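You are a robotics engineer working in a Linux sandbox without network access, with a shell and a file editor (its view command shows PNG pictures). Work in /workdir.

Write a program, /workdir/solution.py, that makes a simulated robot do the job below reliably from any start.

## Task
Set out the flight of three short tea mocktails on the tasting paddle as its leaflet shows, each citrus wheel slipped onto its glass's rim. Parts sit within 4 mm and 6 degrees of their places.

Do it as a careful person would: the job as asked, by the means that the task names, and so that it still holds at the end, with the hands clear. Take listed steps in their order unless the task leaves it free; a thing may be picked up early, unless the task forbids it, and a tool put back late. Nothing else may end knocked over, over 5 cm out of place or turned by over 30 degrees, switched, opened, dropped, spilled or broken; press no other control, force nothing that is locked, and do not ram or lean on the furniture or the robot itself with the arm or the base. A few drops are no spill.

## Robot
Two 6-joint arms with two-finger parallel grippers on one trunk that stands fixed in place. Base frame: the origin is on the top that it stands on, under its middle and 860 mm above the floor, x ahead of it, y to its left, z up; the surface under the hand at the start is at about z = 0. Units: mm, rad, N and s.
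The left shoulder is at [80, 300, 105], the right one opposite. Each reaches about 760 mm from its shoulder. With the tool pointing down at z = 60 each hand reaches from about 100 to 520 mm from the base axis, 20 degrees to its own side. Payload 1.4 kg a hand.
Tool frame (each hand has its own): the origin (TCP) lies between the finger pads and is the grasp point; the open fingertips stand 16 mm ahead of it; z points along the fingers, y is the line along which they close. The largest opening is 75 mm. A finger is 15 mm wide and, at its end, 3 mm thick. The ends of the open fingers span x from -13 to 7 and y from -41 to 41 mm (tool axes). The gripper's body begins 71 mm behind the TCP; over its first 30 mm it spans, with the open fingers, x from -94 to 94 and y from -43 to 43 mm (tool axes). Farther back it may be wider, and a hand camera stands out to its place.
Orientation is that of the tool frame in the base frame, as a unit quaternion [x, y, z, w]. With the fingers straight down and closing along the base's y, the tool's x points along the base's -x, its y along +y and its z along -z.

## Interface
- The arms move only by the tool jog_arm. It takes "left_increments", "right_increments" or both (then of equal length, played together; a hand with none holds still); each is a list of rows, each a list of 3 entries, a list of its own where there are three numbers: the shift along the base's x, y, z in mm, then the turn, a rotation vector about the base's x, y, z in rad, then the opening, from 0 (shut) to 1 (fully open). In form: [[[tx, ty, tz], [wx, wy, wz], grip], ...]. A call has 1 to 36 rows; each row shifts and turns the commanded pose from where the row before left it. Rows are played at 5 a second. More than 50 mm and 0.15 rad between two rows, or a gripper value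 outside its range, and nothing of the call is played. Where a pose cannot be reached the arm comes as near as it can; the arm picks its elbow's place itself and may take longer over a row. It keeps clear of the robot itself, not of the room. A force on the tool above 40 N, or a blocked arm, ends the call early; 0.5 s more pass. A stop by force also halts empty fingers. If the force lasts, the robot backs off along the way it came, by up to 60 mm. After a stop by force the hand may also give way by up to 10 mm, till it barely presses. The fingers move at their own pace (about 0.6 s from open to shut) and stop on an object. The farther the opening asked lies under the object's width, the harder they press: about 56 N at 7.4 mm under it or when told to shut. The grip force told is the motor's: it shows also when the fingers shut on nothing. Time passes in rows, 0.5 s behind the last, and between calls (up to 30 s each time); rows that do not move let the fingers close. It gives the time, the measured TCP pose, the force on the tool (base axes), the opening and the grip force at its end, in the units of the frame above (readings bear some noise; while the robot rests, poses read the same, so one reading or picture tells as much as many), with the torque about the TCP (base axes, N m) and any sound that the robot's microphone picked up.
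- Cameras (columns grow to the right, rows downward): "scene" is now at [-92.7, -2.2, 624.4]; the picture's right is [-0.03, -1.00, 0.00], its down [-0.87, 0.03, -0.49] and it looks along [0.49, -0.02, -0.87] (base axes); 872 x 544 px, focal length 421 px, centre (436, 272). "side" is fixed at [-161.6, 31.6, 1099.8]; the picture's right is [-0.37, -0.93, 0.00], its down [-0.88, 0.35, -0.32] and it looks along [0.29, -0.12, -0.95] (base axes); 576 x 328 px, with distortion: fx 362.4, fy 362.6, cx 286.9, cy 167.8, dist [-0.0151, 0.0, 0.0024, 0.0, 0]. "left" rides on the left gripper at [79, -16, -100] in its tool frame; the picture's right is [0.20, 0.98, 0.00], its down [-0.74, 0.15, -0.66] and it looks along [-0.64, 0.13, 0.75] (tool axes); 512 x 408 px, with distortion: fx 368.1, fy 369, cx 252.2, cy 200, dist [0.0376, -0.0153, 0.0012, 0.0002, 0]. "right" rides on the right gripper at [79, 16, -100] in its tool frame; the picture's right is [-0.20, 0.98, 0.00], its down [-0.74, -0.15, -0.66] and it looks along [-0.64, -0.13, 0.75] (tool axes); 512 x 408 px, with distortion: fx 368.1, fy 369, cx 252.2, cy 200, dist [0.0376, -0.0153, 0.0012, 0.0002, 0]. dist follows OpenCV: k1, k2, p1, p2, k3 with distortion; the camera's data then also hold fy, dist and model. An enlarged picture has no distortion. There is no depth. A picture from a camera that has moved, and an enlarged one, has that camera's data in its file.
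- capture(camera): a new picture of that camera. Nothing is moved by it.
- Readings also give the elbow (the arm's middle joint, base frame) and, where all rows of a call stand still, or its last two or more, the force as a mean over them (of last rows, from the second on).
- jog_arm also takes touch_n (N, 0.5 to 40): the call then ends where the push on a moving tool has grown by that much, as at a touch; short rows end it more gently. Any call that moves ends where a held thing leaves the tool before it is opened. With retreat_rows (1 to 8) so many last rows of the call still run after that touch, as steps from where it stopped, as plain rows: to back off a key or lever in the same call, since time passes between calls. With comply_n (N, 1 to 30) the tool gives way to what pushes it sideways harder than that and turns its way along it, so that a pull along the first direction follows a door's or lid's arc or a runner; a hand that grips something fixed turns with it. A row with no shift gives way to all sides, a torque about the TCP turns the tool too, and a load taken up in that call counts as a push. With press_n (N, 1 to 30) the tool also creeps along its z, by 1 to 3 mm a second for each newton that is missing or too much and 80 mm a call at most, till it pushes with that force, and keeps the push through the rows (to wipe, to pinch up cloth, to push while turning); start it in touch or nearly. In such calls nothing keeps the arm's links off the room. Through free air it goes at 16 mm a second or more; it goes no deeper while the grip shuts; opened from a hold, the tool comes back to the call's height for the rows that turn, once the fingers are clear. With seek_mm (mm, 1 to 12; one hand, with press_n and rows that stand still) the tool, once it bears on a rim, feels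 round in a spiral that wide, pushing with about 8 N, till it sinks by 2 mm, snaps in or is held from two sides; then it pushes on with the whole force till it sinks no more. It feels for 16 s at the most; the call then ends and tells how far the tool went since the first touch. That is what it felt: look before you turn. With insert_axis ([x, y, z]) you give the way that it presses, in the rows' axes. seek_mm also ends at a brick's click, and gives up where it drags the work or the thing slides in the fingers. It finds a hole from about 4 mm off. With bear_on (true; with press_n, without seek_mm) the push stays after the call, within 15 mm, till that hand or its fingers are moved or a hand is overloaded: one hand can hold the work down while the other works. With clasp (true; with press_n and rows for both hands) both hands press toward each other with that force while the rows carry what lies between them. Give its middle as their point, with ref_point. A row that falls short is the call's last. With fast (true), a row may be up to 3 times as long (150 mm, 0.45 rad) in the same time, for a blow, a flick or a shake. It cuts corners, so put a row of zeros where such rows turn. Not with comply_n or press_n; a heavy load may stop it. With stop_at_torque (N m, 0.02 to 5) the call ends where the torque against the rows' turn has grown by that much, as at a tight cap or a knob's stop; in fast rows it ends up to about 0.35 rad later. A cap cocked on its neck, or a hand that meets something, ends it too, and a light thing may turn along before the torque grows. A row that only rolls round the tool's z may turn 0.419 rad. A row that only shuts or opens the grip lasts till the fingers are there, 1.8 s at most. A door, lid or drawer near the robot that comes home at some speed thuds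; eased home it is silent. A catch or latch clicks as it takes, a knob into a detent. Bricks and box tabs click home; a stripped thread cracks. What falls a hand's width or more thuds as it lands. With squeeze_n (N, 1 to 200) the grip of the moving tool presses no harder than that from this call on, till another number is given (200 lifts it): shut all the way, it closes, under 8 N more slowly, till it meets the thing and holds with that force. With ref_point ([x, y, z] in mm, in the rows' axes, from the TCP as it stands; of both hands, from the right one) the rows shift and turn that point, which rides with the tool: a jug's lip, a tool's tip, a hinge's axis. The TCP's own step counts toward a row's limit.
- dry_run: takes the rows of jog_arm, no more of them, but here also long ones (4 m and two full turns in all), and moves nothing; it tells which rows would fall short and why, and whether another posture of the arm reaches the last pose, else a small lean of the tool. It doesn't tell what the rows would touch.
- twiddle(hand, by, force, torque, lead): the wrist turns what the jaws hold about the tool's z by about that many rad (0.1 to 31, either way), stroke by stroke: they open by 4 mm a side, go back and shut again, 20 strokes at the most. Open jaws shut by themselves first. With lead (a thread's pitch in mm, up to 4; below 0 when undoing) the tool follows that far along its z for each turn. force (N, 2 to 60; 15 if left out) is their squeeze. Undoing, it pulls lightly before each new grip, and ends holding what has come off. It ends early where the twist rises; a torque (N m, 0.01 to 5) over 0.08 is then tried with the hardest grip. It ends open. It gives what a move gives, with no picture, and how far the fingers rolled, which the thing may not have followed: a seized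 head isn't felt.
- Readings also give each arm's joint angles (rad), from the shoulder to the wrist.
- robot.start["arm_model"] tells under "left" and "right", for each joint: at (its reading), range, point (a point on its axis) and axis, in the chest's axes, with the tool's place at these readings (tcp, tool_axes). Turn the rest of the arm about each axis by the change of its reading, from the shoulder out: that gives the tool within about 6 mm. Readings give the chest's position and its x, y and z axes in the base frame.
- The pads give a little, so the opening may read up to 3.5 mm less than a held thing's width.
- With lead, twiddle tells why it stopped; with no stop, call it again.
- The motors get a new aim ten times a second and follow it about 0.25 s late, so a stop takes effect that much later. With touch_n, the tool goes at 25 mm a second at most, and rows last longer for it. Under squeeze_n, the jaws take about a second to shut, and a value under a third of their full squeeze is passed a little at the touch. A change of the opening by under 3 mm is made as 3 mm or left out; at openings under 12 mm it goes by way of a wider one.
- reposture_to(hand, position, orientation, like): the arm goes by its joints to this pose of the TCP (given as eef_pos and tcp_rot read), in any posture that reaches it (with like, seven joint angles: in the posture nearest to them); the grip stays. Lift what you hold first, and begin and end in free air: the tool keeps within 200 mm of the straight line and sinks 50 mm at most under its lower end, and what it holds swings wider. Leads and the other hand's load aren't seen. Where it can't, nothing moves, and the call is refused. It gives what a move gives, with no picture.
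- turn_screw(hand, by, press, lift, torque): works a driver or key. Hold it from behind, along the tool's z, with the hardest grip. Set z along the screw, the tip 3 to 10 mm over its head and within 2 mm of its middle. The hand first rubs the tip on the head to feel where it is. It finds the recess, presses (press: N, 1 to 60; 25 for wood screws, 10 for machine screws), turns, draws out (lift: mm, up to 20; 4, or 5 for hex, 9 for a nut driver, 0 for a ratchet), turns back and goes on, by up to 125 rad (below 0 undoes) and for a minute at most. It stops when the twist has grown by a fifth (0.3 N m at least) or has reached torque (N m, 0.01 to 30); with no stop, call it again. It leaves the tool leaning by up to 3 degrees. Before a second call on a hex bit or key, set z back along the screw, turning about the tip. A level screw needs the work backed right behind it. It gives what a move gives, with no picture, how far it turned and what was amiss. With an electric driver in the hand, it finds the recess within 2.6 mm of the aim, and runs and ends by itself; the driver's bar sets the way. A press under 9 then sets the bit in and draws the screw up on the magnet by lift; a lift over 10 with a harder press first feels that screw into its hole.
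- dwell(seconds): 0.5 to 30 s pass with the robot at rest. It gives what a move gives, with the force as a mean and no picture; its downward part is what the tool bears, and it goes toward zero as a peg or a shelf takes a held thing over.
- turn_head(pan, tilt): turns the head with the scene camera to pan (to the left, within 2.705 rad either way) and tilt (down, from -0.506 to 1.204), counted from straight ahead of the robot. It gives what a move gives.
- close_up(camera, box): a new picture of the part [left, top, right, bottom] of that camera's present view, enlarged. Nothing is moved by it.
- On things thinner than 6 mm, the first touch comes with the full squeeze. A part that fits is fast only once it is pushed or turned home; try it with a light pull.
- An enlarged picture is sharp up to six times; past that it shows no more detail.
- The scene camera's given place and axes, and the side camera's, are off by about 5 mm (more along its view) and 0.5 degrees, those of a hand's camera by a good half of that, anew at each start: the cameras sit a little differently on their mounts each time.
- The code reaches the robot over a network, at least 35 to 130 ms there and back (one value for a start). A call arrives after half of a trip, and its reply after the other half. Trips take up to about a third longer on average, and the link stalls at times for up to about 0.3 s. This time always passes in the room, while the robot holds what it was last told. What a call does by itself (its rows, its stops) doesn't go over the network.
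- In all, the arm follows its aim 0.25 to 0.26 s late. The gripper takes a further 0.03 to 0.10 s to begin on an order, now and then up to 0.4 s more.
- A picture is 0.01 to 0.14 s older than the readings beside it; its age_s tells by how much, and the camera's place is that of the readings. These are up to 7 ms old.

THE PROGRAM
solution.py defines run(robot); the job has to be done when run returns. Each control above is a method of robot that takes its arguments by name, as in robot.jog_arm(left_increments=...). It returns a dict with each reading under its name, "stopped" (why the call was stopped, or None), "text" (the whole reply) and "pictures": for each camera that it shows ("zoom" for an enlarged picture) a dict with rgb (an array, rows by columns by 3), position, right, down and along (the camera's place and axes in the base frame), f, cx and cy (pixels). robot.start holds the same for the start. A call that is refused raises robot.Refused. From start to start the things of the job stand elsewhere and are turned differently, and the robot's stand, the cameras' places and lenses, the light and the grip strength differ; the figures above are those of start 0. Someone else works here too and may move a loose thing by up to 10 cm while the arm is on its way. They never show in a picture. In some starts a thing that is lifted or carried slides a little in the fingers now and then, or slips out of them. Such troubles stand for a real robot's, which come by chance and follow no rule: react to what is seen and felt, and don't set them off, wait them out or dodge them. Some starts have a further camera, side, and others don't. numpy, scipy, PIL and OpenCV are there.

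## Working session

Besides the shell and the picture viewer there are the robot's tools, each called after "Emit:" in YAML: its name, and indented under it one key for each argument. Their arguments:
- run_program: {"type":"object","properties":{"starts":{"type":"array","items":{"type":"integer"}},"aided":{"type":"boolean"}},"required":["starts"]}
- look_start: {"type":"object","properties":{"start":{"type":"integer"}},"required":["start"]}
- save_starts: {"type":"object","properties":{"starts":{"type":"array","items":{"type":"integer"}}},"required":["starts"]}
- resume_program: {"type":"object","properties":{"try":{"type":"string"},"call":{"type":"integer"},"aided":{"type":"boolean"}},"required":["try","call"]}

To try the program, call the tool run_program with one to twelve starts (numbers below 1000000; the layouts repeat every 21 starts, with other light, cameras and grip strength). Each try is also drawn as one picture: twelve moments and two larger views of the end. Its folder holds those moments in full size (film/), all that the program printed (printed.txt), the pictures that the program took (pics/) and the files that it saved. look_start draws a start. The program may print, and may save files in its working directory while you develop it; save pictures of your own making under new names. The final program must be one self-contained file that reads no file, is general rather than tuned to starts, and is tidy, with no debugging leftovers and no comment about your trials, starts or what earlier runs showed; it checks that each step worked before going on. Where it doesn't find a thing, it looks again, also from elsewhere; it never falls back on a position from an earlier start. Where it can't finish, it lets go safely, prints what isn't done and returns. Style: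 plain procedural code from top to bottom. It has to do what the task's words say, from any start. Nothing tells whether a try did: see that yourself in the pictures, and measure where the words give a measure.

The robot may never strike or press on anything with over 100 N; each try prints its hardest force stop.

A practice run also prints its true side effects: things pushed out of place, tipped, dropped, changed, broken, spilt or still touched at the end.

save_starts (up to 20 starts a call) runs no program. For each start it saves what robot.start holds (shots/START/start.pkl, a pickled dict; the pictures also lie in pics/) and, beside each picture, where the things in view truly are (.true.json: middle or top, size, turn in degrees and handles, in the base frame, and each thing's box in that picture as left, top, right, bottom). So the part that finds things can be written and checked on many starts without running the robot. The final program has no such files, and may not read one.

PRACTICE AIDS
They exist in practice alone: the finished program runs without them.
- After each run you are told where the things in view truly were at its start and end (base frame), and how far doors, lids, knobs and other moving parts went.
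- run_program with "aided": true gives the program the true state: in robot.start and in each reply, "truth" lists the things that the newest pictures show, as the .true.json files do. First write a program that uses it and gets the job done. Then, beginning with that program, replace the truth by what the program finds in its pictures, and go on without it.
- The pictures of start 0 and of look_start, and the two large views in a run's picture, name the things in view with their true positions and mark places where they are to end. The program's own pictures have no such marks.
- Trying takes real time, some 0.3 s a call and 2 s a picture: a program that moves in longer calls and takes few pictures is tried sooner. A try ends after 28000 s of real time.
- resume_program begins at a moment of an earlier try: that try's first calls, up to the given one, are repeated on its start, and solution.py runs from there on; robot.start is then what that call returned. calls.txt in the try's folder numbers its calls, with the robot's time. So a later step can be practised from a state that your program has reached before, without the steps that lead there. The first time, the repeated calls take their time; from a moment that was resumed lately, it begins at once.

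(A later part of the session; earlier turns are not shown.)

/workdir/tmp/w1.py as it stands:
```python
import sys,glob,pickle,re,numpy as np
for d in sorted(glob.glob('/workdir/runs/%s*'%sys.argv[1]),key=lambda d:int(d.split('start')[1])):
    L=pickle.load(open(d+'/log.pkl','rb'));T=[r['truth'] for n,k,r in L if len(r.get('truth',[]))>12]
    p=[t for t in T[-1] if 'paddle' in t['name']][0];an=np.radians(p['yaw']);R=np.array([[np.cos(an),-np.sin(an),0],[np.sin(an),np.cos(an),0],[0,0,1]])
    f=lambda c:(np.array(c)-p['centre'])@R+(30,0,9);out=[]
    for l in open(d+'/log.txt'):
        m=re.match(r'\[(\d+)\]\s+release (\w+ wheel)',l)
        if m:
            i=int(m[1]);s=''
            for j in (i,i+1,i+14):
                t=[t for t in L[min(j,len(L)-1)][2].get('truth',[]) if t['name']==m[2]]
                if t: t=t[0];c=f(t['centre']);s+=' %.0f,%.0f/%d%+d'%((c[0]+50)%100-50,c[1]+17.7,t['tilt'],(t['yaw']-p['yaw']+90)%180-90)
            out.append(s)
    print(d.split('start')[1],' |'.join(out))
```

Emit:
run_program:
  starts: [42,43,44,45,46,47,48,49,50,51]
  aided: true

```text
start 42: the program ran to its end; ended at 1806 s after 1614 calls; force stops 0; side effects: none; picture: runs/027_start42/film.png
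truly, at the start (base frame, mm): tasting paddle middle [332.0, -9.0, 9.0], turned -92.0 degrees; small tulip glass middle [400.0, 229.0, 45.0], turned -12.0 degrees; ice ball middle [319.0, 243.0, 15.0], turned 102.0 degrees; orange wheel middle [335.0, -280.0, 27.0], turned -88.0 degrees; red mocktail flask middle [66.0, -104.0, 49.0], turned 22.0 degrees; red name card middle [460.0, 15.0, 26.0], turned -90.0 degrees; small tulip glass middle [317.0, 351.0, 45.0], turned -83.0 degrees; ice ball middle [382.0, 454.0, 15.0], turned -25.0 degrees; lemon wheel middle [219.0, -285.0, 27.0], turned -88.0 degrees; yellow mocktail flask middle [268.0, -449.0, 49.0], turned 3.0 degrees; yellow name card middle [459.0, -61.0, 26.0], turned -90.0 degrees; small tulip glass middle [398.0, 318.0, 45.0], turned -80.0 degrees; ice ball middle [107.0, 103.0, 15.0], turned 100.0 degrees; lime wheel middle [277.0, -283.0, 27.0], turned -88.0 degrees; green mocktail flask middle [446.0, -297.0, 49.0], turned 177.0 degrees; green name card middle [460.0, 91.0, 26.0], turned -90.0 degrees
truly, at the end (base frame, mm): tasting paddle middle [332.0, -9.0, 9.0], turned -92.0 degrees; small tulip glass middle [315.0, 22.0, 57.0], turned 16.0 degrees; ice ball middle [316.0, 23.0, 39.0], turned 54.0 degrees; orange wheel middle [318.0, 95.0, 98.0], turned -89.0 degrees; red mocktail flask middle [386.0, 119.0, 57.0], turned -85.0 degrees; red name card middle [273.0, 123.0, 28.0], turned -92.0 degrees; small tulip glass middle [312.0, -77.0, 57.0], turned -145.0 degrees; ice ball middle [319.0, 121.0, 39.0], turned -90.0 degrees; lemon wheel middle [314.0, -5.0, 98.0], turned -91.0 degrees; yellow mocktail flask middle [382.0, 20.0, 57.0], turned -82.0 degrees; yellow name card middle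 [269.0, 24.0, 28.0], turned -92.0 degrees; small tulip glass middle [319.0, 122.0, 57.0], turned -96.0 degrees; ice ball middle [312.0, -78.0, 39.0], turned 114.0 degrees; lime wheel middle [311.0, -105.0, 98.0], turned -90.0 degrees; green mocktail flask middle [378.0, -80.0, 57.0], turned 175.0 degrees; green name card middle [266.0, -76.0, 28.0], turned -92.0 degrees

start 43: the program ran to its end; ended at 1562 s after 1338 calls; force stops 0; side effects: none; picture: runs/027_start43/film.png
truly, at the start (base frame, mm): tasting paddle middle [336.0, -129.0, 9.0], turned -90.0 degrees; small tulip glass middle [404.0, 177.0, 45.0], turned -92.0 degrees; ice ball middle [346.0, 250.0, 15.0], turned 98.0 degrees; orange wheel middle [352.0, -373.0, 27.0], turned -64.0 degrees; red mocktail flask middle [160.0, -533.0, 49.0], turned -164.0 degrees; red name card middle [462.0, -79.0, 26.0], turned -89.0 degrees; small tulip glass middle [435.0, 304.0, 45.0], turned -161.0 degrees; ice ball middle [456.0, 80.0, 15.0], turned -115.0 degrees; lemon wheel middle [247.0, -423.0, 27.0], turned -64.0 degrees; yellow mocktail flask middle [139.0, -449.0, 49.0], turned -2.0 degrees; yellow name card middle [463.0, -155.0, 26.0], turned -89.0 degrees; small tulip glass middle [72.0, 83.0, 45.0], turned -179.0 degrees; ice ball middle [136.0, -112.0, 15.0], turned 19.0 degrees; lime wheel middle [299.0, -398.0, 27.0], turned -64.0 degrees; green mocktail flask middle [459.0, -491.0, 49.0], turned -157.0 degrees; green name card middle [461.0, -3.0, 26.0], turned -89.0 degrees
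truly, at the end (base frame, mm): tasting paddle middle [336.0, -129.0, 9.0], turned -90.0 degrees; small tulip glass middle [319.0, 1.0, 57.0], turned -153.0 degrees; ice ball middle [318.0, -97.0, 39.0], turned 50.0 degrees; orange wheel middle [319.0, -26.0, 98.0], turned -91.0 degrees; red mocktail flask middle [385.0, 0.0, 57.0], turned -45.0 degrees; red name card middle [273.0, 1.0, 28.0], turned -90.0 degrees; small tulip glass middle [318.0, -99.0, 57.0], turned 154.0 degrees; ice ball middle [320.0, 0.0, 39.0], turned -100.0 degrees; lemon wheel middle [317.0, -126.0, 98.0], turned -91.0 degrees; yellow mocktail flask middle [385.0, -99.0, 57.0], turned 114.0 degrees; yellow name card middle [272.0, -98.0, 28.0], turned -90.0 degrees; small tulip glass middle [318.0, -200.0, 57.0], turned 166.0 degrees; ice ball middle [317.0, -199.0, 39.0], turned -13.0 degrees; lime wheel middle [317.0, -227.0, 98.0], turned -90.0 degrees; green mocktail flask middle [383.0, -200.0, 57.0], turned -143.0 degrees; green name card middle [272.0, -198.0, 28.0], turned -90.0 degrees

start 44: the program ran to its end; ended at 1343 s after 1228 calls; force stops 0; side effects: none; picture: runs/027_start44/film.png
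truly, at the start (base frame, mm): tasting paddle middle [306.0, -19.0, 9.0], turned -88.0 degrees; small tulip glass middle [378.0, 226.0, 45.0], turned 47.0 degrees; ice ball middle [455.0, 188.0, 15.0], turned 172.0 degrees; orange wheel middle [403.0, -278.0, 27.0], turned -100.0 degrees; red mocktail flask middle [146.0, -229.0, 49.0], turned 105.0 degrees; red name card middle [443.0, -37.0, 26.0], turned -95.0 degrees; small tulip glass middle [304.0, 420.0, 45.0], turned -10.0 degrees; ice ball middle [141.0, 31.0, 15.0], turned 142.0 degrees; lemon wheel middle [289.0, -257.0, 27.0], turned -100.0 degrees; yellow mocktail flask middle [309.0, -420.0, 49.0], turned 121.0 degrees; yellow name card middle [437.0, -112.0, 26.0], turned -95.0 degrees; small tulip glass middle [441.0, 319.0, 45.0], turned 15.0 degrees; ice ball middle [144.0, 89.0, 15.0], turned -17.0 degrees; lime wheel middle [346.0, -267.0, 27.0], turned -100.0 degrees; green mocktail flask middle [157.0, -335.0, 49.0], turned 96.0 degrees; green name card middle [450.0, 39.0, 26.0], turned -95.0 degrees
truly, at the end (base frame, mm): tasting paddle middle [306.0, -19.0, 9.0], turned -88.0 degrees; small tulip glass middle [284.0, 110.0, 57.0], turned 49.0 degrees; ice ball middle [283.0, 110.0, 39.0], turned 114.0 degrees; orange wheel middle [284.0, 83.0, 98.0], turned -90.0 degrees; red mocktail flask middle [349.0, 112.0, 57.0], turned 46.0 degrees; red name card middle [238.0, 108.0, 28.0], turned -88.0 degrees; small tulip glass middle [290.0, -89.0, 57.0], turned -83.0 degrees; ice ball middle [290.0, -88.0, 39.0], turned 164.0 degrees; lemon wheel middle [288.0, -18.0, 98.0], turned -92.0 degrees; yellow mocktail flask middle [352.0, 12.0, 57.0], turned -177.0 degrees; yellow name card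 middle [241.0, 9.0, 28.0], turned -88.0 degrees; small tulip glass middle [287.0, 10.0, 57.0], turned -58.0 degrees; ice ball middle [287.0, 11.0, 39.0], turned 2.0 degrees; lime wheel middle [290.0, -117.0, 98.0], turned -89.0 degrees; green mocktail flask middle [356.0, -87.0, 57.0], turned 127.0 degrees; green name card middle [243.0, -91.0, 28.0], turned -89.0 degrees

start 45: the program ran to its end; ended at 1576 s after 1227 calls; force stops 0; side effects: none; picture: runs/027_start45/film.png
truly, at the start (base frame, mm): tasting paddle middle [319.0, -110.0, 9.0], turned -86.0 degrees; small tulip glass middle [106.0, 100.0, 45.0], turned 123.0 degrees; ice ball middle [392.0, 130.0, 15.0], turned -74.0 degrees; orange wheel middle [351.0, -373.0, 27.0], turned -91.0 degrees; red mocktail flask middle [231.0, -486.0, 49.0], turned -30.0 degrees; red name card middle [446.0, -101.0, 26.0], turned -90.0 degrees; small tulip glass middle [309.0, 144.0, 45.0], turned -130.0 degrees; ice ball middle [301.0, 235.0, 15.0], turned 65.0 degrees; lemon wheel middle [235.0, -370.0, 27.0], turned -91.0 degrees; yellow mocktail flask middle [431.0, -468.0, 49.0], turned 88.0 degrees; yellow name card middle [447.0, -177.0, 26.0], turned -90.0 degrees; small tulip glass middle [431.0, 346.0, 45.0], turned 151.0 degrees; ice ball middle [116.0, -110.0, 15.0], turned 21.0 degrees; lime wheel middle [293.0, -371.0, 27.0], turned -91.0 degrees; green mocktail flask middle [326.0, -469.0, 49.0], turned -122.0 degrees; green name card middle [446.0, -25.0, 26.0], turned -90.0 degrees
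truly, at the end (base frame, mm): tasting paddle middle [319.0, -110.0, 9.0], turned -86.0 degrees; small tulip glass middle [306.0, -181.0, 57.0], turned 22.0 degrees; ice ball middle [292.0, 24.0, 39.0], turned -117.0 degrees; orange wheel middle [293.0, -9.0, 98.0], turned -88.0 degrees; red mocktail flask middle [358.0, 23.0, 57.0], turned 64.0 degrees; red name card middle [246.0, 15.0, 28.0], turned -86.0 degrees; small tulip glass middle [299.0, -81.0, 57.0], turned -140.0 degrees; ice ball middle [299.0, -80.0, 39.0], turned 26.0 degrees; lemon wheel middle [301.0, -109.0, 98.0], turned -85.0 degrees; yellow mocktail flask middle [365.0, -76.0, 57.0], turned 135.0 degrees; yellow name card middle [252.0, -85.0, 28.0], turned -86.0 degrees; small tulip glass middle [293.0, 19.0, 57.0], turned 81.0 degrees; ice ball middle [307.0, -179.0, 39.0], turned -36.0 degrees; lime wheel middle [308.0, -208.0, 98.0], turned -85.0 degrees; green mocktail flask middle [222.0, -206.0, 19.0], turned -1.0 degrees; green name card middle [260.0, -184.0, 28.0], turned -86.0 degrees

start 46: the program ran to its end; ended at 2301 s after 1492 calls; force stops 0; side effects: none; picture: runs/027_start46/film.png
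truly, at the start (base frame, mm): tasting paddle middle [325.0, 94.0, 9.0], turned -94.0 degrees; small tulip glass middle [340.0, 538.0, 45.0], turned 80.0 degrees; ice ball middle [147.0, 429.0, 15.0], turned 83.0 degrees; orange wheel middle [376.0, -222.0, 27.0], turned -112.0 degrees; red mocktail flask middle [161.0, -88.0, 49.0], turned -161.0 degrees; red name card middle [452.0, 151.0, 26.0], turned -91.0 degrees; small tulip glass middle [446.0, 472.0, 45.0], turned 67.0 degrees; ice ball middle [144.0, 133.0, 15.0], turned -141.0 degrees; lemon wheel middle [269.0, -178.0, 27.0], turned -112.0 degrees; yellow mocktail flask middle [222.0, -306.0, 49.0], turned 146.0 degrees; yellow name card middle [451.0, 75.0, 26.0], turned -91.0 degrees; small tulip glass middle [466.0, 358.0, 45.0], turned 27.0 degrees; ice ball middle [390.0, 342.0, 15.0], turned -116.0 degrees; lime wheel middle [323.0, -200.0, 27.0], turned -112.0 degrees; green mocktail flask middle [319.0, -310.0, 49.0], turned -142.0 degrees; green name card middle [454.0, 227.0, 26.0], turned -91.0 degrees
truly, at the end (base frame, mm): tasting paddle middle [325.0, 94.0, 9.0], turned -94.0 degrees; small tulip glass middle [315.0, 224.0, 57.0], turned 28.0 degrees; ice ball middle [315.0, 225.0, 39.0], turned -12.0 degrees; orange wheel middle [374.0, -220.0, 27.0], turned -110.0 degrees; red mocktail flask middle [381.0, 220.0, 57.0], turned -105.0 degrees; red name card middle [452.0, 151.0, 26.0], turned -91.0 degrees; small tulip glass middle [309.0, 125.0, 57.0], turned 18.0 degrees; ice ball middle [302.0, 25.0, 39.0], turned -116.0 degrees; lemon wheel middle [313.0, 197.0, 98.0], turned -95.0 degrees; yellow mocktail flask middle [374.0, 121.0, 57.0], turned -126.0 degrees; yellow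 name card middle [451.0, 75.0, 26.0], turned -91.0 degrees; small tulip glass middle [301.0, 25.0, 57.0], turned -6.0 degrees; ice ball middle [308.0, 124.0, 39.0], turned -149.0 degrees; lime wheel middle [307.0, 97.0, 98.0], turned -95.0 degrees; green mocktail flask middle [367.0, 21.0, 57.0], turned -116.0 degrees; green name card middle [454.0, 227.0, 26.0], turned -91.0 degrees
earch(world, unseen)
    ~~~~~~^^^^^^^^^^^^^^^
  File "solution.py", line 1162, in search
    open_to(world, view.hand, FULL_OPENING)
    ~~~~~~~^^^^^^^^^^^^^^^^^^^^^^^^^^^^^^^^
  File "solution.py", line 1669, in open_to
    _O['open_to'](world,hand,width)
    ~~~~~~~~~~~~~^^^^^^^^^^^^^^^^^^
  File "solution.py", line 799, in open_to
    jog(world, hand, [], 3)
    ~~~^^^^^^^^^^^^^^^^^^^^
  File "solution.py", line 1684, in jog
    if r.get('t',0)>TIME_LIMIT: raise RuntimeError('dev time limit')
                                ^^^^^^^^^^^^^^^^^^^^^^^^^^^^^^^^^^^^
RuntimeError: dev time limit

start 47: the program ran to its end; ended at 1614 s after 1381 calls; force stops 0; side effects: none; picture: runs/027_start47/film.png
truly, at the start (base frame, mm): tasting paddle middle [263.0, 37.0, 9.0], turned -93.0 degrees; small tulip glass middle [385.0, 305.0, 45.0], turned -116.0 degrees; ice ball middle [293.0, 260.0, 15.0], turned 26.0 degrees; orange wheel middle [400.0, -206.0, 27.0], turned -90.0 degrees; red mocktail flask middle [162.0, -309.0, 49.0], turned 51.0 degrees; red name card middle [438.0, 31.0, 26.0], turned -77.0 degrees; small tulip glass middle [362.0, 459.0, 45.0], turned 32.0 degrees; ice ball middle [125.0, 221.0, 15.0], turned 64.0 degrees; lemon wheel middle [284.0, -206.0, 27.0], turned -90.0 degrees; yellow mocktail flask middle [347.0, -375.0, 49.0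], turned 12.0 degrees; yellow name card middle [456.0, -43.0, 26.0], turned -77.0 degrees; small tulip glass middle [84.0, 89.0, 45.0], turned -77.0 degrees; ice ball middle [164.0, 394.0, 15.0], turned 19.0 degrees; lime wheel middle [342.0, -206.0, 27.0], turned -90.0 degrees; green mocktail flask middle [255.0, -303.0, 49.0], turned 157.0 degrees; green name card middle [421.0, 105.0, 26.0], turned -77.0 degrees
truly, at the end (base frame, mm): tasting paddle middle [263.0, 37.0, 9.0], turned -93.0 degrees; small tulip glass middle [241.0, -32.0, 57.0], turned -149.0 degrees; ice ball middle [241.0, -31.0, 39.0], turned -35.0 degrees; orange wheel middle [249.0, 140.0, 98.0], turned 86.0 degrees; red mocktail flask middle [317.0, 164.0, 57.0], turned -108.0 degrees; red name card middle [204.0, 170.0, 28.0], turned -93.0 degrees; small tulip glass middle [246.0, 68.0, 57.0], turned -15.0 degrees; ice ball middle [249.0, 168.0, 39.0], turned -25.0 degrees; lemon wheel middle [243.0, 40.0, 98.0], turned -94.0 degrees; yellow mocktail flask middle [312.0, 64.0, 57.0], turned 55.0 degrees; yellow name card middle [200.0, 70.0, 28.0], turned -93.0 degrees; small tulip glass middle [251.0, 168.0, 57.0], turned -65.0 degrees; ice ball middle [246.0, 67.0, 39.0], turned -27.0 degrees; lime wheel middle [239.0, -59.0, 98.0], turned -92.0 degrees; green mocktail flask middle [307.0, -36.0, 57.0], turned -176.0 degrees; green name card middle [195.0, -29.0, 28.0], turned -93.0 degrees

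start 48: the program ran to its end; ended at 1532 s after 1284 calls; force stops 0; side effects: none; picture: runs/027_start48/film.png
truly, at the start (base frame, mm): tasting paddle middle [327.0, -15.0, 9.0], turned -95.0 degrees; small tulip glass middle [119.0, -8.0, 45.0], turned 122.0 degrees; ice ball middle [38.0, 162.0, 15.0], turned -33.0 degrees; orange wheel middle [360.0, -272.0, 27.0], turned -89.0 degrees; red mocktail flask middle [146.0, -196.0, 49.0], turned 129.0 degrees; red name card middle [469.0, -44.0, 26.0], turned -90.0 degrees; small tulip glass middle [347.0, 422.0, 45.0], turned 129.0 degrees; ice ball middle [352.0, 317.0, 15.0], turned 79.0 degrees; lemon wheel middle [244.0, -274.0, 27.0], turned -89.0 degrees; yellow mocktail flask middle [385.0, -351.0, 49.0], turned 146.0 degrees; yellow name card middle [468.0, -120.0, 26.0], turned -90.0 degrees; small tulip glass middle [392.0, 241.0, 45.0], turned -91.0 degrees; ice ball middle [92.0, 415.0, 15.0], turned 84.0 degrees; lime wheel middle [302.0, -273.0, 27.0], turned -89.0 degrees; green mocktail flask middle [288.0, -357.0, 49.0], turned -31.0 degrees; green name card middle [469.0, 32.0, 26.0], turned -90.0 degrees
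truly, at the end (base frame, mm): tasting paddle middle [327.0, -15.0, 9.0], turned -95.0 degrees; small tulip glass middle [303.0, -82.0, 57.0], turned 58.0 degrees; ice ball middle [312.0, 16.0, 39.0], turned -16.0 degrees; orange wheel middle [320.0, 89.0, 98.0], turned -92.0 degrees; red mocktail flask middle [386.0, 111.0, 57.0], turned -145.0 degrees; red name card middle [275.0, 120.0, 28.0], turned -95.0 degrees; small tulip glass middle [312.0, 16.0, 57.0], turned 79.0 degrees; ice ball middle [303.0, -82.0, 39.0], turned 15.0 degrees; lemon wheel middle [309.0, -12.0, 98.0], turned -93.0 degrees; yellow mocktail flask middle [377.0, 11.0, 57.0], turned -174.0 degrees; yellow name card middle [266.0, 21.0, 28.0], turned -95.0 degrees; small tulip glass middle [321.0, 116.0, 57.0], turned -96.0 degrees; ice ball middle [320.0, 117.0, 39.0], turned 12.0 degrees; lime wheel middle [301.0, -110.0, 98.0], turned -94.0 degrees; green mocktail flask middle [369.0, -88.0, 57.0], turned -59.0 degrees; green name card middle [257.0, -79.0, 28.0], turned -95.0 degrees

start 49: the program ran to its end; ended at 1596 s after 1281 calls; force stops 0; side effects: none; picture: runs/027_start49/film.png
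truly, at the start (base frame, mm): tasting paddle middle [304.0, 45.0, 9.0], turned -94.0 degrees; small tulip glass middle [343.0, 436.0, 45.0], turned -83.0 degrees; ice ball middle [167.0, 19.0, 15.0], turned 43.0 degrees; orange wheel middle [405.0, -224.0, 27.0], turned -95.0 degrees; red mocktail flask middle [138.0, -249.0, 49.0], turned 16.0 degrees; red name card middle [452.0, 104.0, 26.0], turned -93.0 degrees; small tulip glass middle [425.0, 321.0, 45.0], turned -96.0 degrees; ice ball middle [193.0, 499.0, 15.0], turned -131.0 degrees; lemon wheel middle [290.0, -213.0, 27.0], turned -95.0 degrees; yellow mocktail flask middle [417.0, -316.0, 49.0], turned 60.0 degrees; yellow name card middle [448.0, 28.0, 26.0], turned -93.0 degrees; small tulip glass middle [457.0, 419.0, 45.0], turned 82.0 degrees; ice ball middle [107.0, 150.0, 15.0], turned 135.0 degrees; lime wheel middle [347.0, -218.0, 27.0], turned -95.0 degrees; green mocktail flask middle [456.0, -125.0, 49.0], turned 154.0 degrees; green name card middle [456.0, 180.0, 26.0], turned -93.0 degrees
truly, at the end (base frame, mm): tasting paddle middle [304.0, 45.0, 9.0], turned -94.0 degrees; small tulip glass middle [282.0, -24.0, 57.0], turned -132.0 degrees; ice ball middle [288.0, 75.0, 39.0], turned 23.0 degrees; orange wheel middle [293.0, 149.0, 98.0], turned -94.0 degrees; red mocktail flask middle [360.0, 171.0, 57.0], turned -157.0 degrees; red name card middle [248.0, 179.0, 28.0], turned -94.0 degrees; small tulip glass middle [295.0, 177.0, 57.0], turned -114.0 degrees; ice ball middle [282.0, -23.0, 39.0], turned 105.0 degrees; lemon wheel middle [286.0, 48.0, 98.0], turned -91.0 degrees; yellow mocktail flask middle [353.0, 71.0, 57.0], turned 117.0 degrees; yellow name card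 middle [241.0, 80.0, 28.0], turned -94.0 degrees; small tulip glass middle [288.0, 76.0, 57.0], turned 35.0 degrees; ice ball middle [295.0, 176.0, 39.0], turned 161.0 degrees; lime wheel middle [280.0, -51.0, 98.0], turned -93.0 degrees; green mocktail flask middle [347.0, -27.0, 57.0], turned -180.0 degrees; green name card middle [235.0, -21.0, 28.0], turned -94.0 degrees

start 50: the program ran to its end; ended at 2308 s after 988 calls; force stops 1, the hardest at 40 N; side effects: none; picture: runs/027_start50/film.png
truly, at the start (base frame, mm): tasting paddle middle [331.0, -111.0, 9.0], turned -91.0 degrees; small tulip glass middle [447.0, 134.0, 45.0], turned -141.0 degrees; ice ball middle [86.0, -13.0, 15.0], turned 3.0 degrees; orange wheel middle [389.0, -399.0, 27.0], turned -83.0 degrees; red mocktail flask middle [164.0, -189.0, 49.0], turned 81.0 degrees; red name card middle [456.0, -163.0, 26.0], turned -91.0 degrees; small tulip glass middle [331.0, 316.0, 45.0], turned 88.0 degrees; ice ball middle [343.0, 249.0, 15.0], turned 146.0 degrees; lemon wheel middle [274.0, -414.0, 27.0], turned -83.0 degrees; yellow mocktail flask middle [201.0, -494.0, 49.0], turned -119.0 degrees; yellow name card middle [454.0, -239.0, 26.0], turned -91.0 degrees; small tulip glass middle [413.0, 262.0, 45.0], turned 170.0 degrees; ice ball middle [208.0, -70.0, 15.0], turned -111.0 degrees; lime wheel middle [331.0, -407.0, 27.0], turned -83.0 degrees; green mocktail flask middle [355.0, -528.0, 49.0], turned -2.0 degrees; green name card middle [458.0, -87.0, 26.0], turned -91.0 degrees
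truly, at the end (base frame, mm): tasting paddle middle [331.0, -111.0, 9.0], turned -91.0 degrees; small tulip glass middle [312.0, -181.0, 57.0], turned -173.0 degrees; ice ball middle [316.0, 21.0, 39.0], turned 23.0 degrees; orange wheel middle [389.0, -399.0, 27.0], turned -83.0 degrees; red mocktail flask middle [382.0, 18.0, 57.0], turned 111.0 degrees; red name card middle [456.0, -163.0, 26.0], turned -91.0 degrees; small tulip glass middle [316.0, 20.0, 57.0], turned 71.0 degrees; ice ball middle [314.0, -80.0, 39.0], turned 98.0 degrees; lemon wheel middle [274.0, -414.0, 27.0], turned -83.0 degrees; yellow mocktail flask middle [179.0, -431.0, 19.0], turned -161.0 degrees; yellow name card middle [454.0, -239.0, 26.0], turned -91.0 degrees; small tulip glass middle [315.0, -81.0, 57.0], turned 108.0 degrees; ice ball middle [311.0, -181.0, 39.0], turned 155.0 degrees; lime wheel middle [331.0, -407.0, 27.0], turned -83.0 degrees; green mocktail flask middle [377.0, -182.0, 57.0], turned 24.0 degrees; green name card middle [458.0, -87.0, 26.0], turned -91.0 degrees
~~~~~~~~~^^^^^^^^^^^^^^^^^
  File "solution.py", line 973, in travel
    follow(world, hand, best[1:], 18.0 if load else 28.0)
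    ~~~~~~^^^^^^^^^^^^^^^^^^^^^^^^^^^^^^^^^^^^^^^^^^^^^^^
  File "solution.py", line 828, in follow
    jog(world, hand, steps_between([forward(FEET[hand], aim) for aim in aims]), 1)
    ~~~^^^^^^^^^^^^^^^^^^^^^^^^^^^^^^^^^^^^^^^^^^^^^^^^^^^^^^^^^^^^^^^^^^^^^^^^^^^
  File "solution.py", line 1684, in jog
    if r.get('t',0)>TIME_LIMIT: raise RuntimeError('dev time limit')
                                ^^^^^^^^^^^^^^^^^^^^^^^^^^^^^^^^^^^^
RuntimeError: dev time limit

start 51: the program ran to its end; ended at 1504 s after 1235 calls; force stops 0; side effects: none; picture: runs/027_start51/film.png
truly, at the start (base frame, mm): tasting paddle middle [272.0, -112.0, 9.0], turned -97.0 degrees; small tulip glass middle [303.0, 145.0, 45.0], turned -171.0 degrees; ice ball middle [377.0, 147.0, 15.0], turned 147.0 degrees; orange wheel middle [383.0, -352.0, 27.0], turned -87.0 degrees; red mocktail flask middle [168.0, -499.0, 49.0], turned -95.0 degrees; red name card middle [431.0, -23.0, 26.0], turned -88.0 degrees; small tulip glass middle [296.0, 299.0, 45.0], turned 90.0 degrees; ice ball middle [136.0, -100.0, 15.0], turned -14.0 degrees; lemon wheel middle [267.0, -358.0, 27.0], turned -87.0 degrees; yellow mocktail flask middle [444.0, -484.0, 49.0], turned 144.0 degrees; yellow name card middle [434.0, -99.0, 26.0], turned -88.0 degrees; small tulip glass middle [398.0, 259.0, 45.0], turned 130.0 degrees; ice ball middle [132.0, 187.0, 15.0], turned -129.0 degrees; lime wheel middle [325.0, -355.0, 27.0], turned -87.0 degrees; green mocktail flask middle [301.0, -441.0, 49.0], turned -9.0 degrees; green name card middle [429.0, 53.0, 26.0], turned -88.0 degrees
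truly, at the end (base frame, mm): tasting paddle middle [272.0, -112.0, 9.0], turned -97.0 degrees; small tulip glass middle [246.0, -179.0, 57.0], turned 153.0 degrees; ice ball middle [270.0, 19.0, 39.0], turned 127.0 degrees; orange wheel middle [266.0, -8.0, 98.0], turned -99.0 degrees; red mocktail flask middle [336.0, 11.0, 57.0], turned 3.0 degrees; red name card middle [224.0, 24.0, 28.0], turned -97.0 degrees; small tulip glass middle [270.0, 19.0, 57.0], turned 70.0 degrees; ice ball middle [245.0, -188.0, 39.0], turned -73.0 degrees; lemon wheel middle [254.0, -107.0, 98.0], turned -98.0 degrees; yellow mocktail flask middle [324.0, -88.0, 57.0], turned -116.0 degrees; yellow name card middle [212.0, -75.0, 28.0], turned -97.0 degrees; small tulip glass middle [258.0, -79.0, 57.0], turned 93.0 degrees; ice ball middle [257.0, -79.0, 39.0], turned -180.0 degrees; lime wheel middle [243.0, -206.0, 98.0], turned -98.0 degrees; green mocktail flask middle [311.0, -187.0, 57.0], turned 44.0 degrees; green name card middle [200.0, -173.0, 28.0], turned -97.0 degrees
```

```bash
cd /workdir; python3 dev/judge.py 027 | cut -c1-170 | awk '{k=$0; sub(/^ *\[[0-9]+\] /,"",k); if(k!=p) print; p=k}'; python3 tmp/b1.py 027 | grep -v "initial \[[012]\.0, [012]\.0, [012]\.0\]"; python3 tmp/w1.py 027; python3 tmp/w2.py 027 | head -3
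```

```text
42 f 1/0 1/0 1/0 | g 0/0 1/0 1/0 | b 1 2 0 | w 1/14+3 1/13+1 1/13+2 | c 0/0 1/0 1/0
      [81] Trying again: laid down.
      [225] Trying again: the yellow flask did not go in.
      [870] Trying again: the yellow flask has been shifted.
      [922] Trying again: the yellow flask has slid in the fingers.
      [1292] The lime wheel does not sit right; setting it again.
43 f 1/0 1/0 2/0 | g 1/0 0/0 1/0 | b 2 2 1 | w 1/14-1 1/14-1 2/13+0 | c 1/0 1/0 1/0
      [84] Trying again: laid down.
      [221] Trying again: the yellow flask did not go in.
      [994] The lime wheel does not sit right; setting it again.
      [1122] Trying again: the green card did not go in.
44 f 1/0 2/0 1/0 | g 0/0 0/0 1/0 | b 1 1 2 | w 1/13-2 1/13-4 2/13-1 | c 1/0 0/0 2/0
      [58] Trying again: the left arm was stopped: left hand out of reach, approached as far as the arm can.
      [918] The lime wheel does not sit right; setting it again.
45 f 1/0 1/0 158/90 | g 1/0 0/0 0/0 | b 6 1 2 | w 1/13-2 1/13+1 0/13+1 | c 0/0 1/4 0/0
      [76] Trying again: laid down.
      [219] Trying again: no way is found to bring the green flask to its place.
      [917] The lime wheel does not sit right; setting it again.
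      [1213] Trying again: no way is found to bring the green flask to its place.
      [1227] Not done, counted from the paddle's far end: flask 3
46 f 2/0 2/0 2/0 | g 2/0 0/0 2/0 | b 1 2 1 | w 2/13-1 1/13-1 114/0-16 | c 184/0 190/0 195/0
      [76] Trying again: laid down.
      [211] Trying again: the yellow flask did not go in.
      [341] Trying again: the glass 7 is not where it was.
      [836] Trying again: the orange wheel could not be set down as it was held.
      [964] Trying again: the orange wheel was not gripped.
      [1055] Trying again: the orange wheel could not be set down as it was held.
      [1182] Trying again: the orange wheel was not gripped.
      [1281] Trying again: the lemon wheel is not where it was.
      [1373] Trying again: the lime wheel is not where it was.
      [1434] Not found: lime wheel.
      [1492] Traceback (most recent call last):
47 f 2/0 1/0 1/0 | g 1/0 1/0 1/0 | b 3 1 1 | w 2/13-1 3/13-1 1/12+1 | c 2/3 1/0 1/0
      [82] Trying again: laid down.
      [142] Trying again: the red flask did not go in.
      [676] Trying again: the right arm was stopped: right hand out of reach, approached as far as the arm can.
      [874] Trying again: the orange wheel did not go in.
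      [1080] The lime wheel does not sit right; setting it again.
48 f 1/0 1/0 1/0 | g 0/0 0/0 1/0 | b 1 0 1 | w 2/13+3 2/13+2 0/13+1 | c 0/0 1/0 0/0
      [98] Trying again: laid down.
      [969] The lime wheel does not sit right; setting it again.
49 f 2/0 2/0 1/0 | g 1/0 0/0 1/0 | b 0 1 1 | w 1/13+0 1/13+3 1/13+1 | c 1/0 1/3 1/0
      [82] Trying again: laid down.
      [965] The lime wheel does not sit right; setting it again.
50 f 1/0 2/0 204/90 | g 1/0 1/0 0/0 | b 2 1 1 | w 108/0+8 79/0+8 75/0+8 | c 191/0 191/0 194/0
      [80] Trying again: laid down.
      [115] Trying again: the yellow flask is not where it was.
      [233] Trying again: the right arm was stopped: stopped in row 1 (right hand): the force on the tool passed its limit at 40 N (the 
      [246] Trying again: the yellow flask is not where it was.
      [675] Trying again: the right arm was stopped: right hand out of reach, approached as far as the arm can.
      [837] Trying again: no way is found to bring the yellow flask to its place.
      [856] Trying again: the yellow flask is not where it was.
      [951] Not found: yellow flask.
      [988] Traceback (most recent call last):
51 f 1/0 1/0 1/0 | g 0/0 1/0 0/0 | b 0 2 9 | w 1/13-2 1/13-1 1/13-1 | c 1/0 1/0 1/0
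      [80] Trying again: laid down.
      [929] The lime wheel does not sit right; setting it again.
start45 747 release 752 orange wheel ball [-1.  0.] [-1.  9.] wheel z 110.0 r 30.0 tilt 20 gtilt [0, 0, 0, 0, 0, 1, 0, 0, 1]
start47 877 release 917 orange wheel ball [-1.  0.] [-1.  3.] wheel z 114.0 r 29.0 tilt 17 gtilt [0, 0, 0, 0, 0, 0, 2, 2, 1]
start50 initial []
start51 956 release 917 lime wheel ball [1. 0.] [ -1. -10.] wheel z 118.0 r 33.0 tilt 13 gtilt [0, 0, 0, 0, 0, 1, 0, 0, 0]
42  29,1/15+0 27,0/14+2 27,0/14+2 | 27,1/15-1 27,-0/13+0 27,-0/13+0 | 27,-1/15-1 27,-1/13+1 27,-1/13+1 | 28,0/15+0 27,0/13+1 27,0/13+1
43  28,1/12-1 27,1/14-1 27,1/14-1 | 28,-1/15-1 27,-1/13-1 27,-1/13-1 | 28,-1/16+0 28,-1/13-2 28,-1/13-2 | 28,-1/11+0 28,-1/12+0 28,-1/12+0
44  28,-1/11-1 27,-1/13-2 27,-1/13-2 | 28,-0/15-1 28,-0/13-2 28,-0/13-2 | 27,-2/16-1 27,-1/13-2 27,-1/13-2 | 27,-2/16+0 27,-2/13-1 27,-2/13-1
45  27,-1/20+0 27,-1/13-2 27,-1/13-2 | 28,-0/15+0 28,-0/13+1 28,-0/13+1 | 28,-0/16+0 27,-1/14+2 27,-1/14+2 | 27,-0/16+1 27,-0/13+1 27,-0/13+1
46  43,91/1-17 43,91/0-17 43,91/0-17 | 43,91/5-18 43,91/0-18 43,91/0-18 | 41,90/1-16 41,90/0-16 41,90/0-16 | 40,88/1-17 40,88/0-17 40,88/0-17 | 40,88/0-16 40,88/0-16 40,88/0-16 | 28,-1/13-1 28,-1/13-1 28,-1/13-1
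47  28,-2/15+0 28,-2/13-1 28,-2/13-1 | 28,-2/16+0 28,-2/15-1 28,-2/15-1 | 28,-0/16+0 27,-0/13+0 27,-0/13+0 | 27,-1/12+1 27,-1/12+1 27,-1/12+1
48  28,2/17-1 27,2/13+2 27,2/13+2 | 29,1/15+0 28,-1/13+2 28,-1/13+2 | 27,0/16+0 27,0/13+1 27,0/13+1 | 27,0/12+0 27,0/13+1 27,0/13+1
49  28,-0/16+1 27,-1/13+0 27,-1/13+0 | 28,-0/15+0 28,-0/13+1 28,-0/13+1 | 28,1/16+1 27,0/13+0 27,0/13+0 | 27,0/12+1 27,0/12+1 27,0/12+1
50 
51  29,-1/16+0 28,-1/13-2 28,-1/13-2 | 27,-1/13+0 27,-1/13-1 27,-1/13-1 | 27,0/16+1 27,0/12-1 27,0/12-1 | 28,0/12+1 27,0/13-1 27,0/13-1
27 38 mean [55.95 11.8  37.68 55.53 11.7  31.66 -2.26 -2.32 82.16 -0.45 -0.13  0.4  13.03] 
   sd [ 71.89  30.84  25.61  72.06  30.88  24.     5.7    5.78 100.26   0.51   0.7    0.66   4.84]
yaw ~ 1,y,yaw0 [-0.11 -0.07  0.61] 1.2248061215703052
```

```bash
cd /workdir; ls runs | tail -15; wc -l dev/p*.py
```

```text
026_start35
026_start36
026_start38
026_start39
026_start40
027_start42
027_start43
027_start44
027_start45
027_start46
027_start47
027_start48
027_start49
027_start50
027_start51
  117 dev/p1_base.py
  220 dev/p2_shapes.py
  207 dev/p3_est.py
  227 dev/p4_see.py
  216 dev/p5_move.py
  183 dev/p6_find.py
  147 dev/p7_job.py
  314 dev/p8_run.py
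   61 dev/pf.py
 1692 total
```

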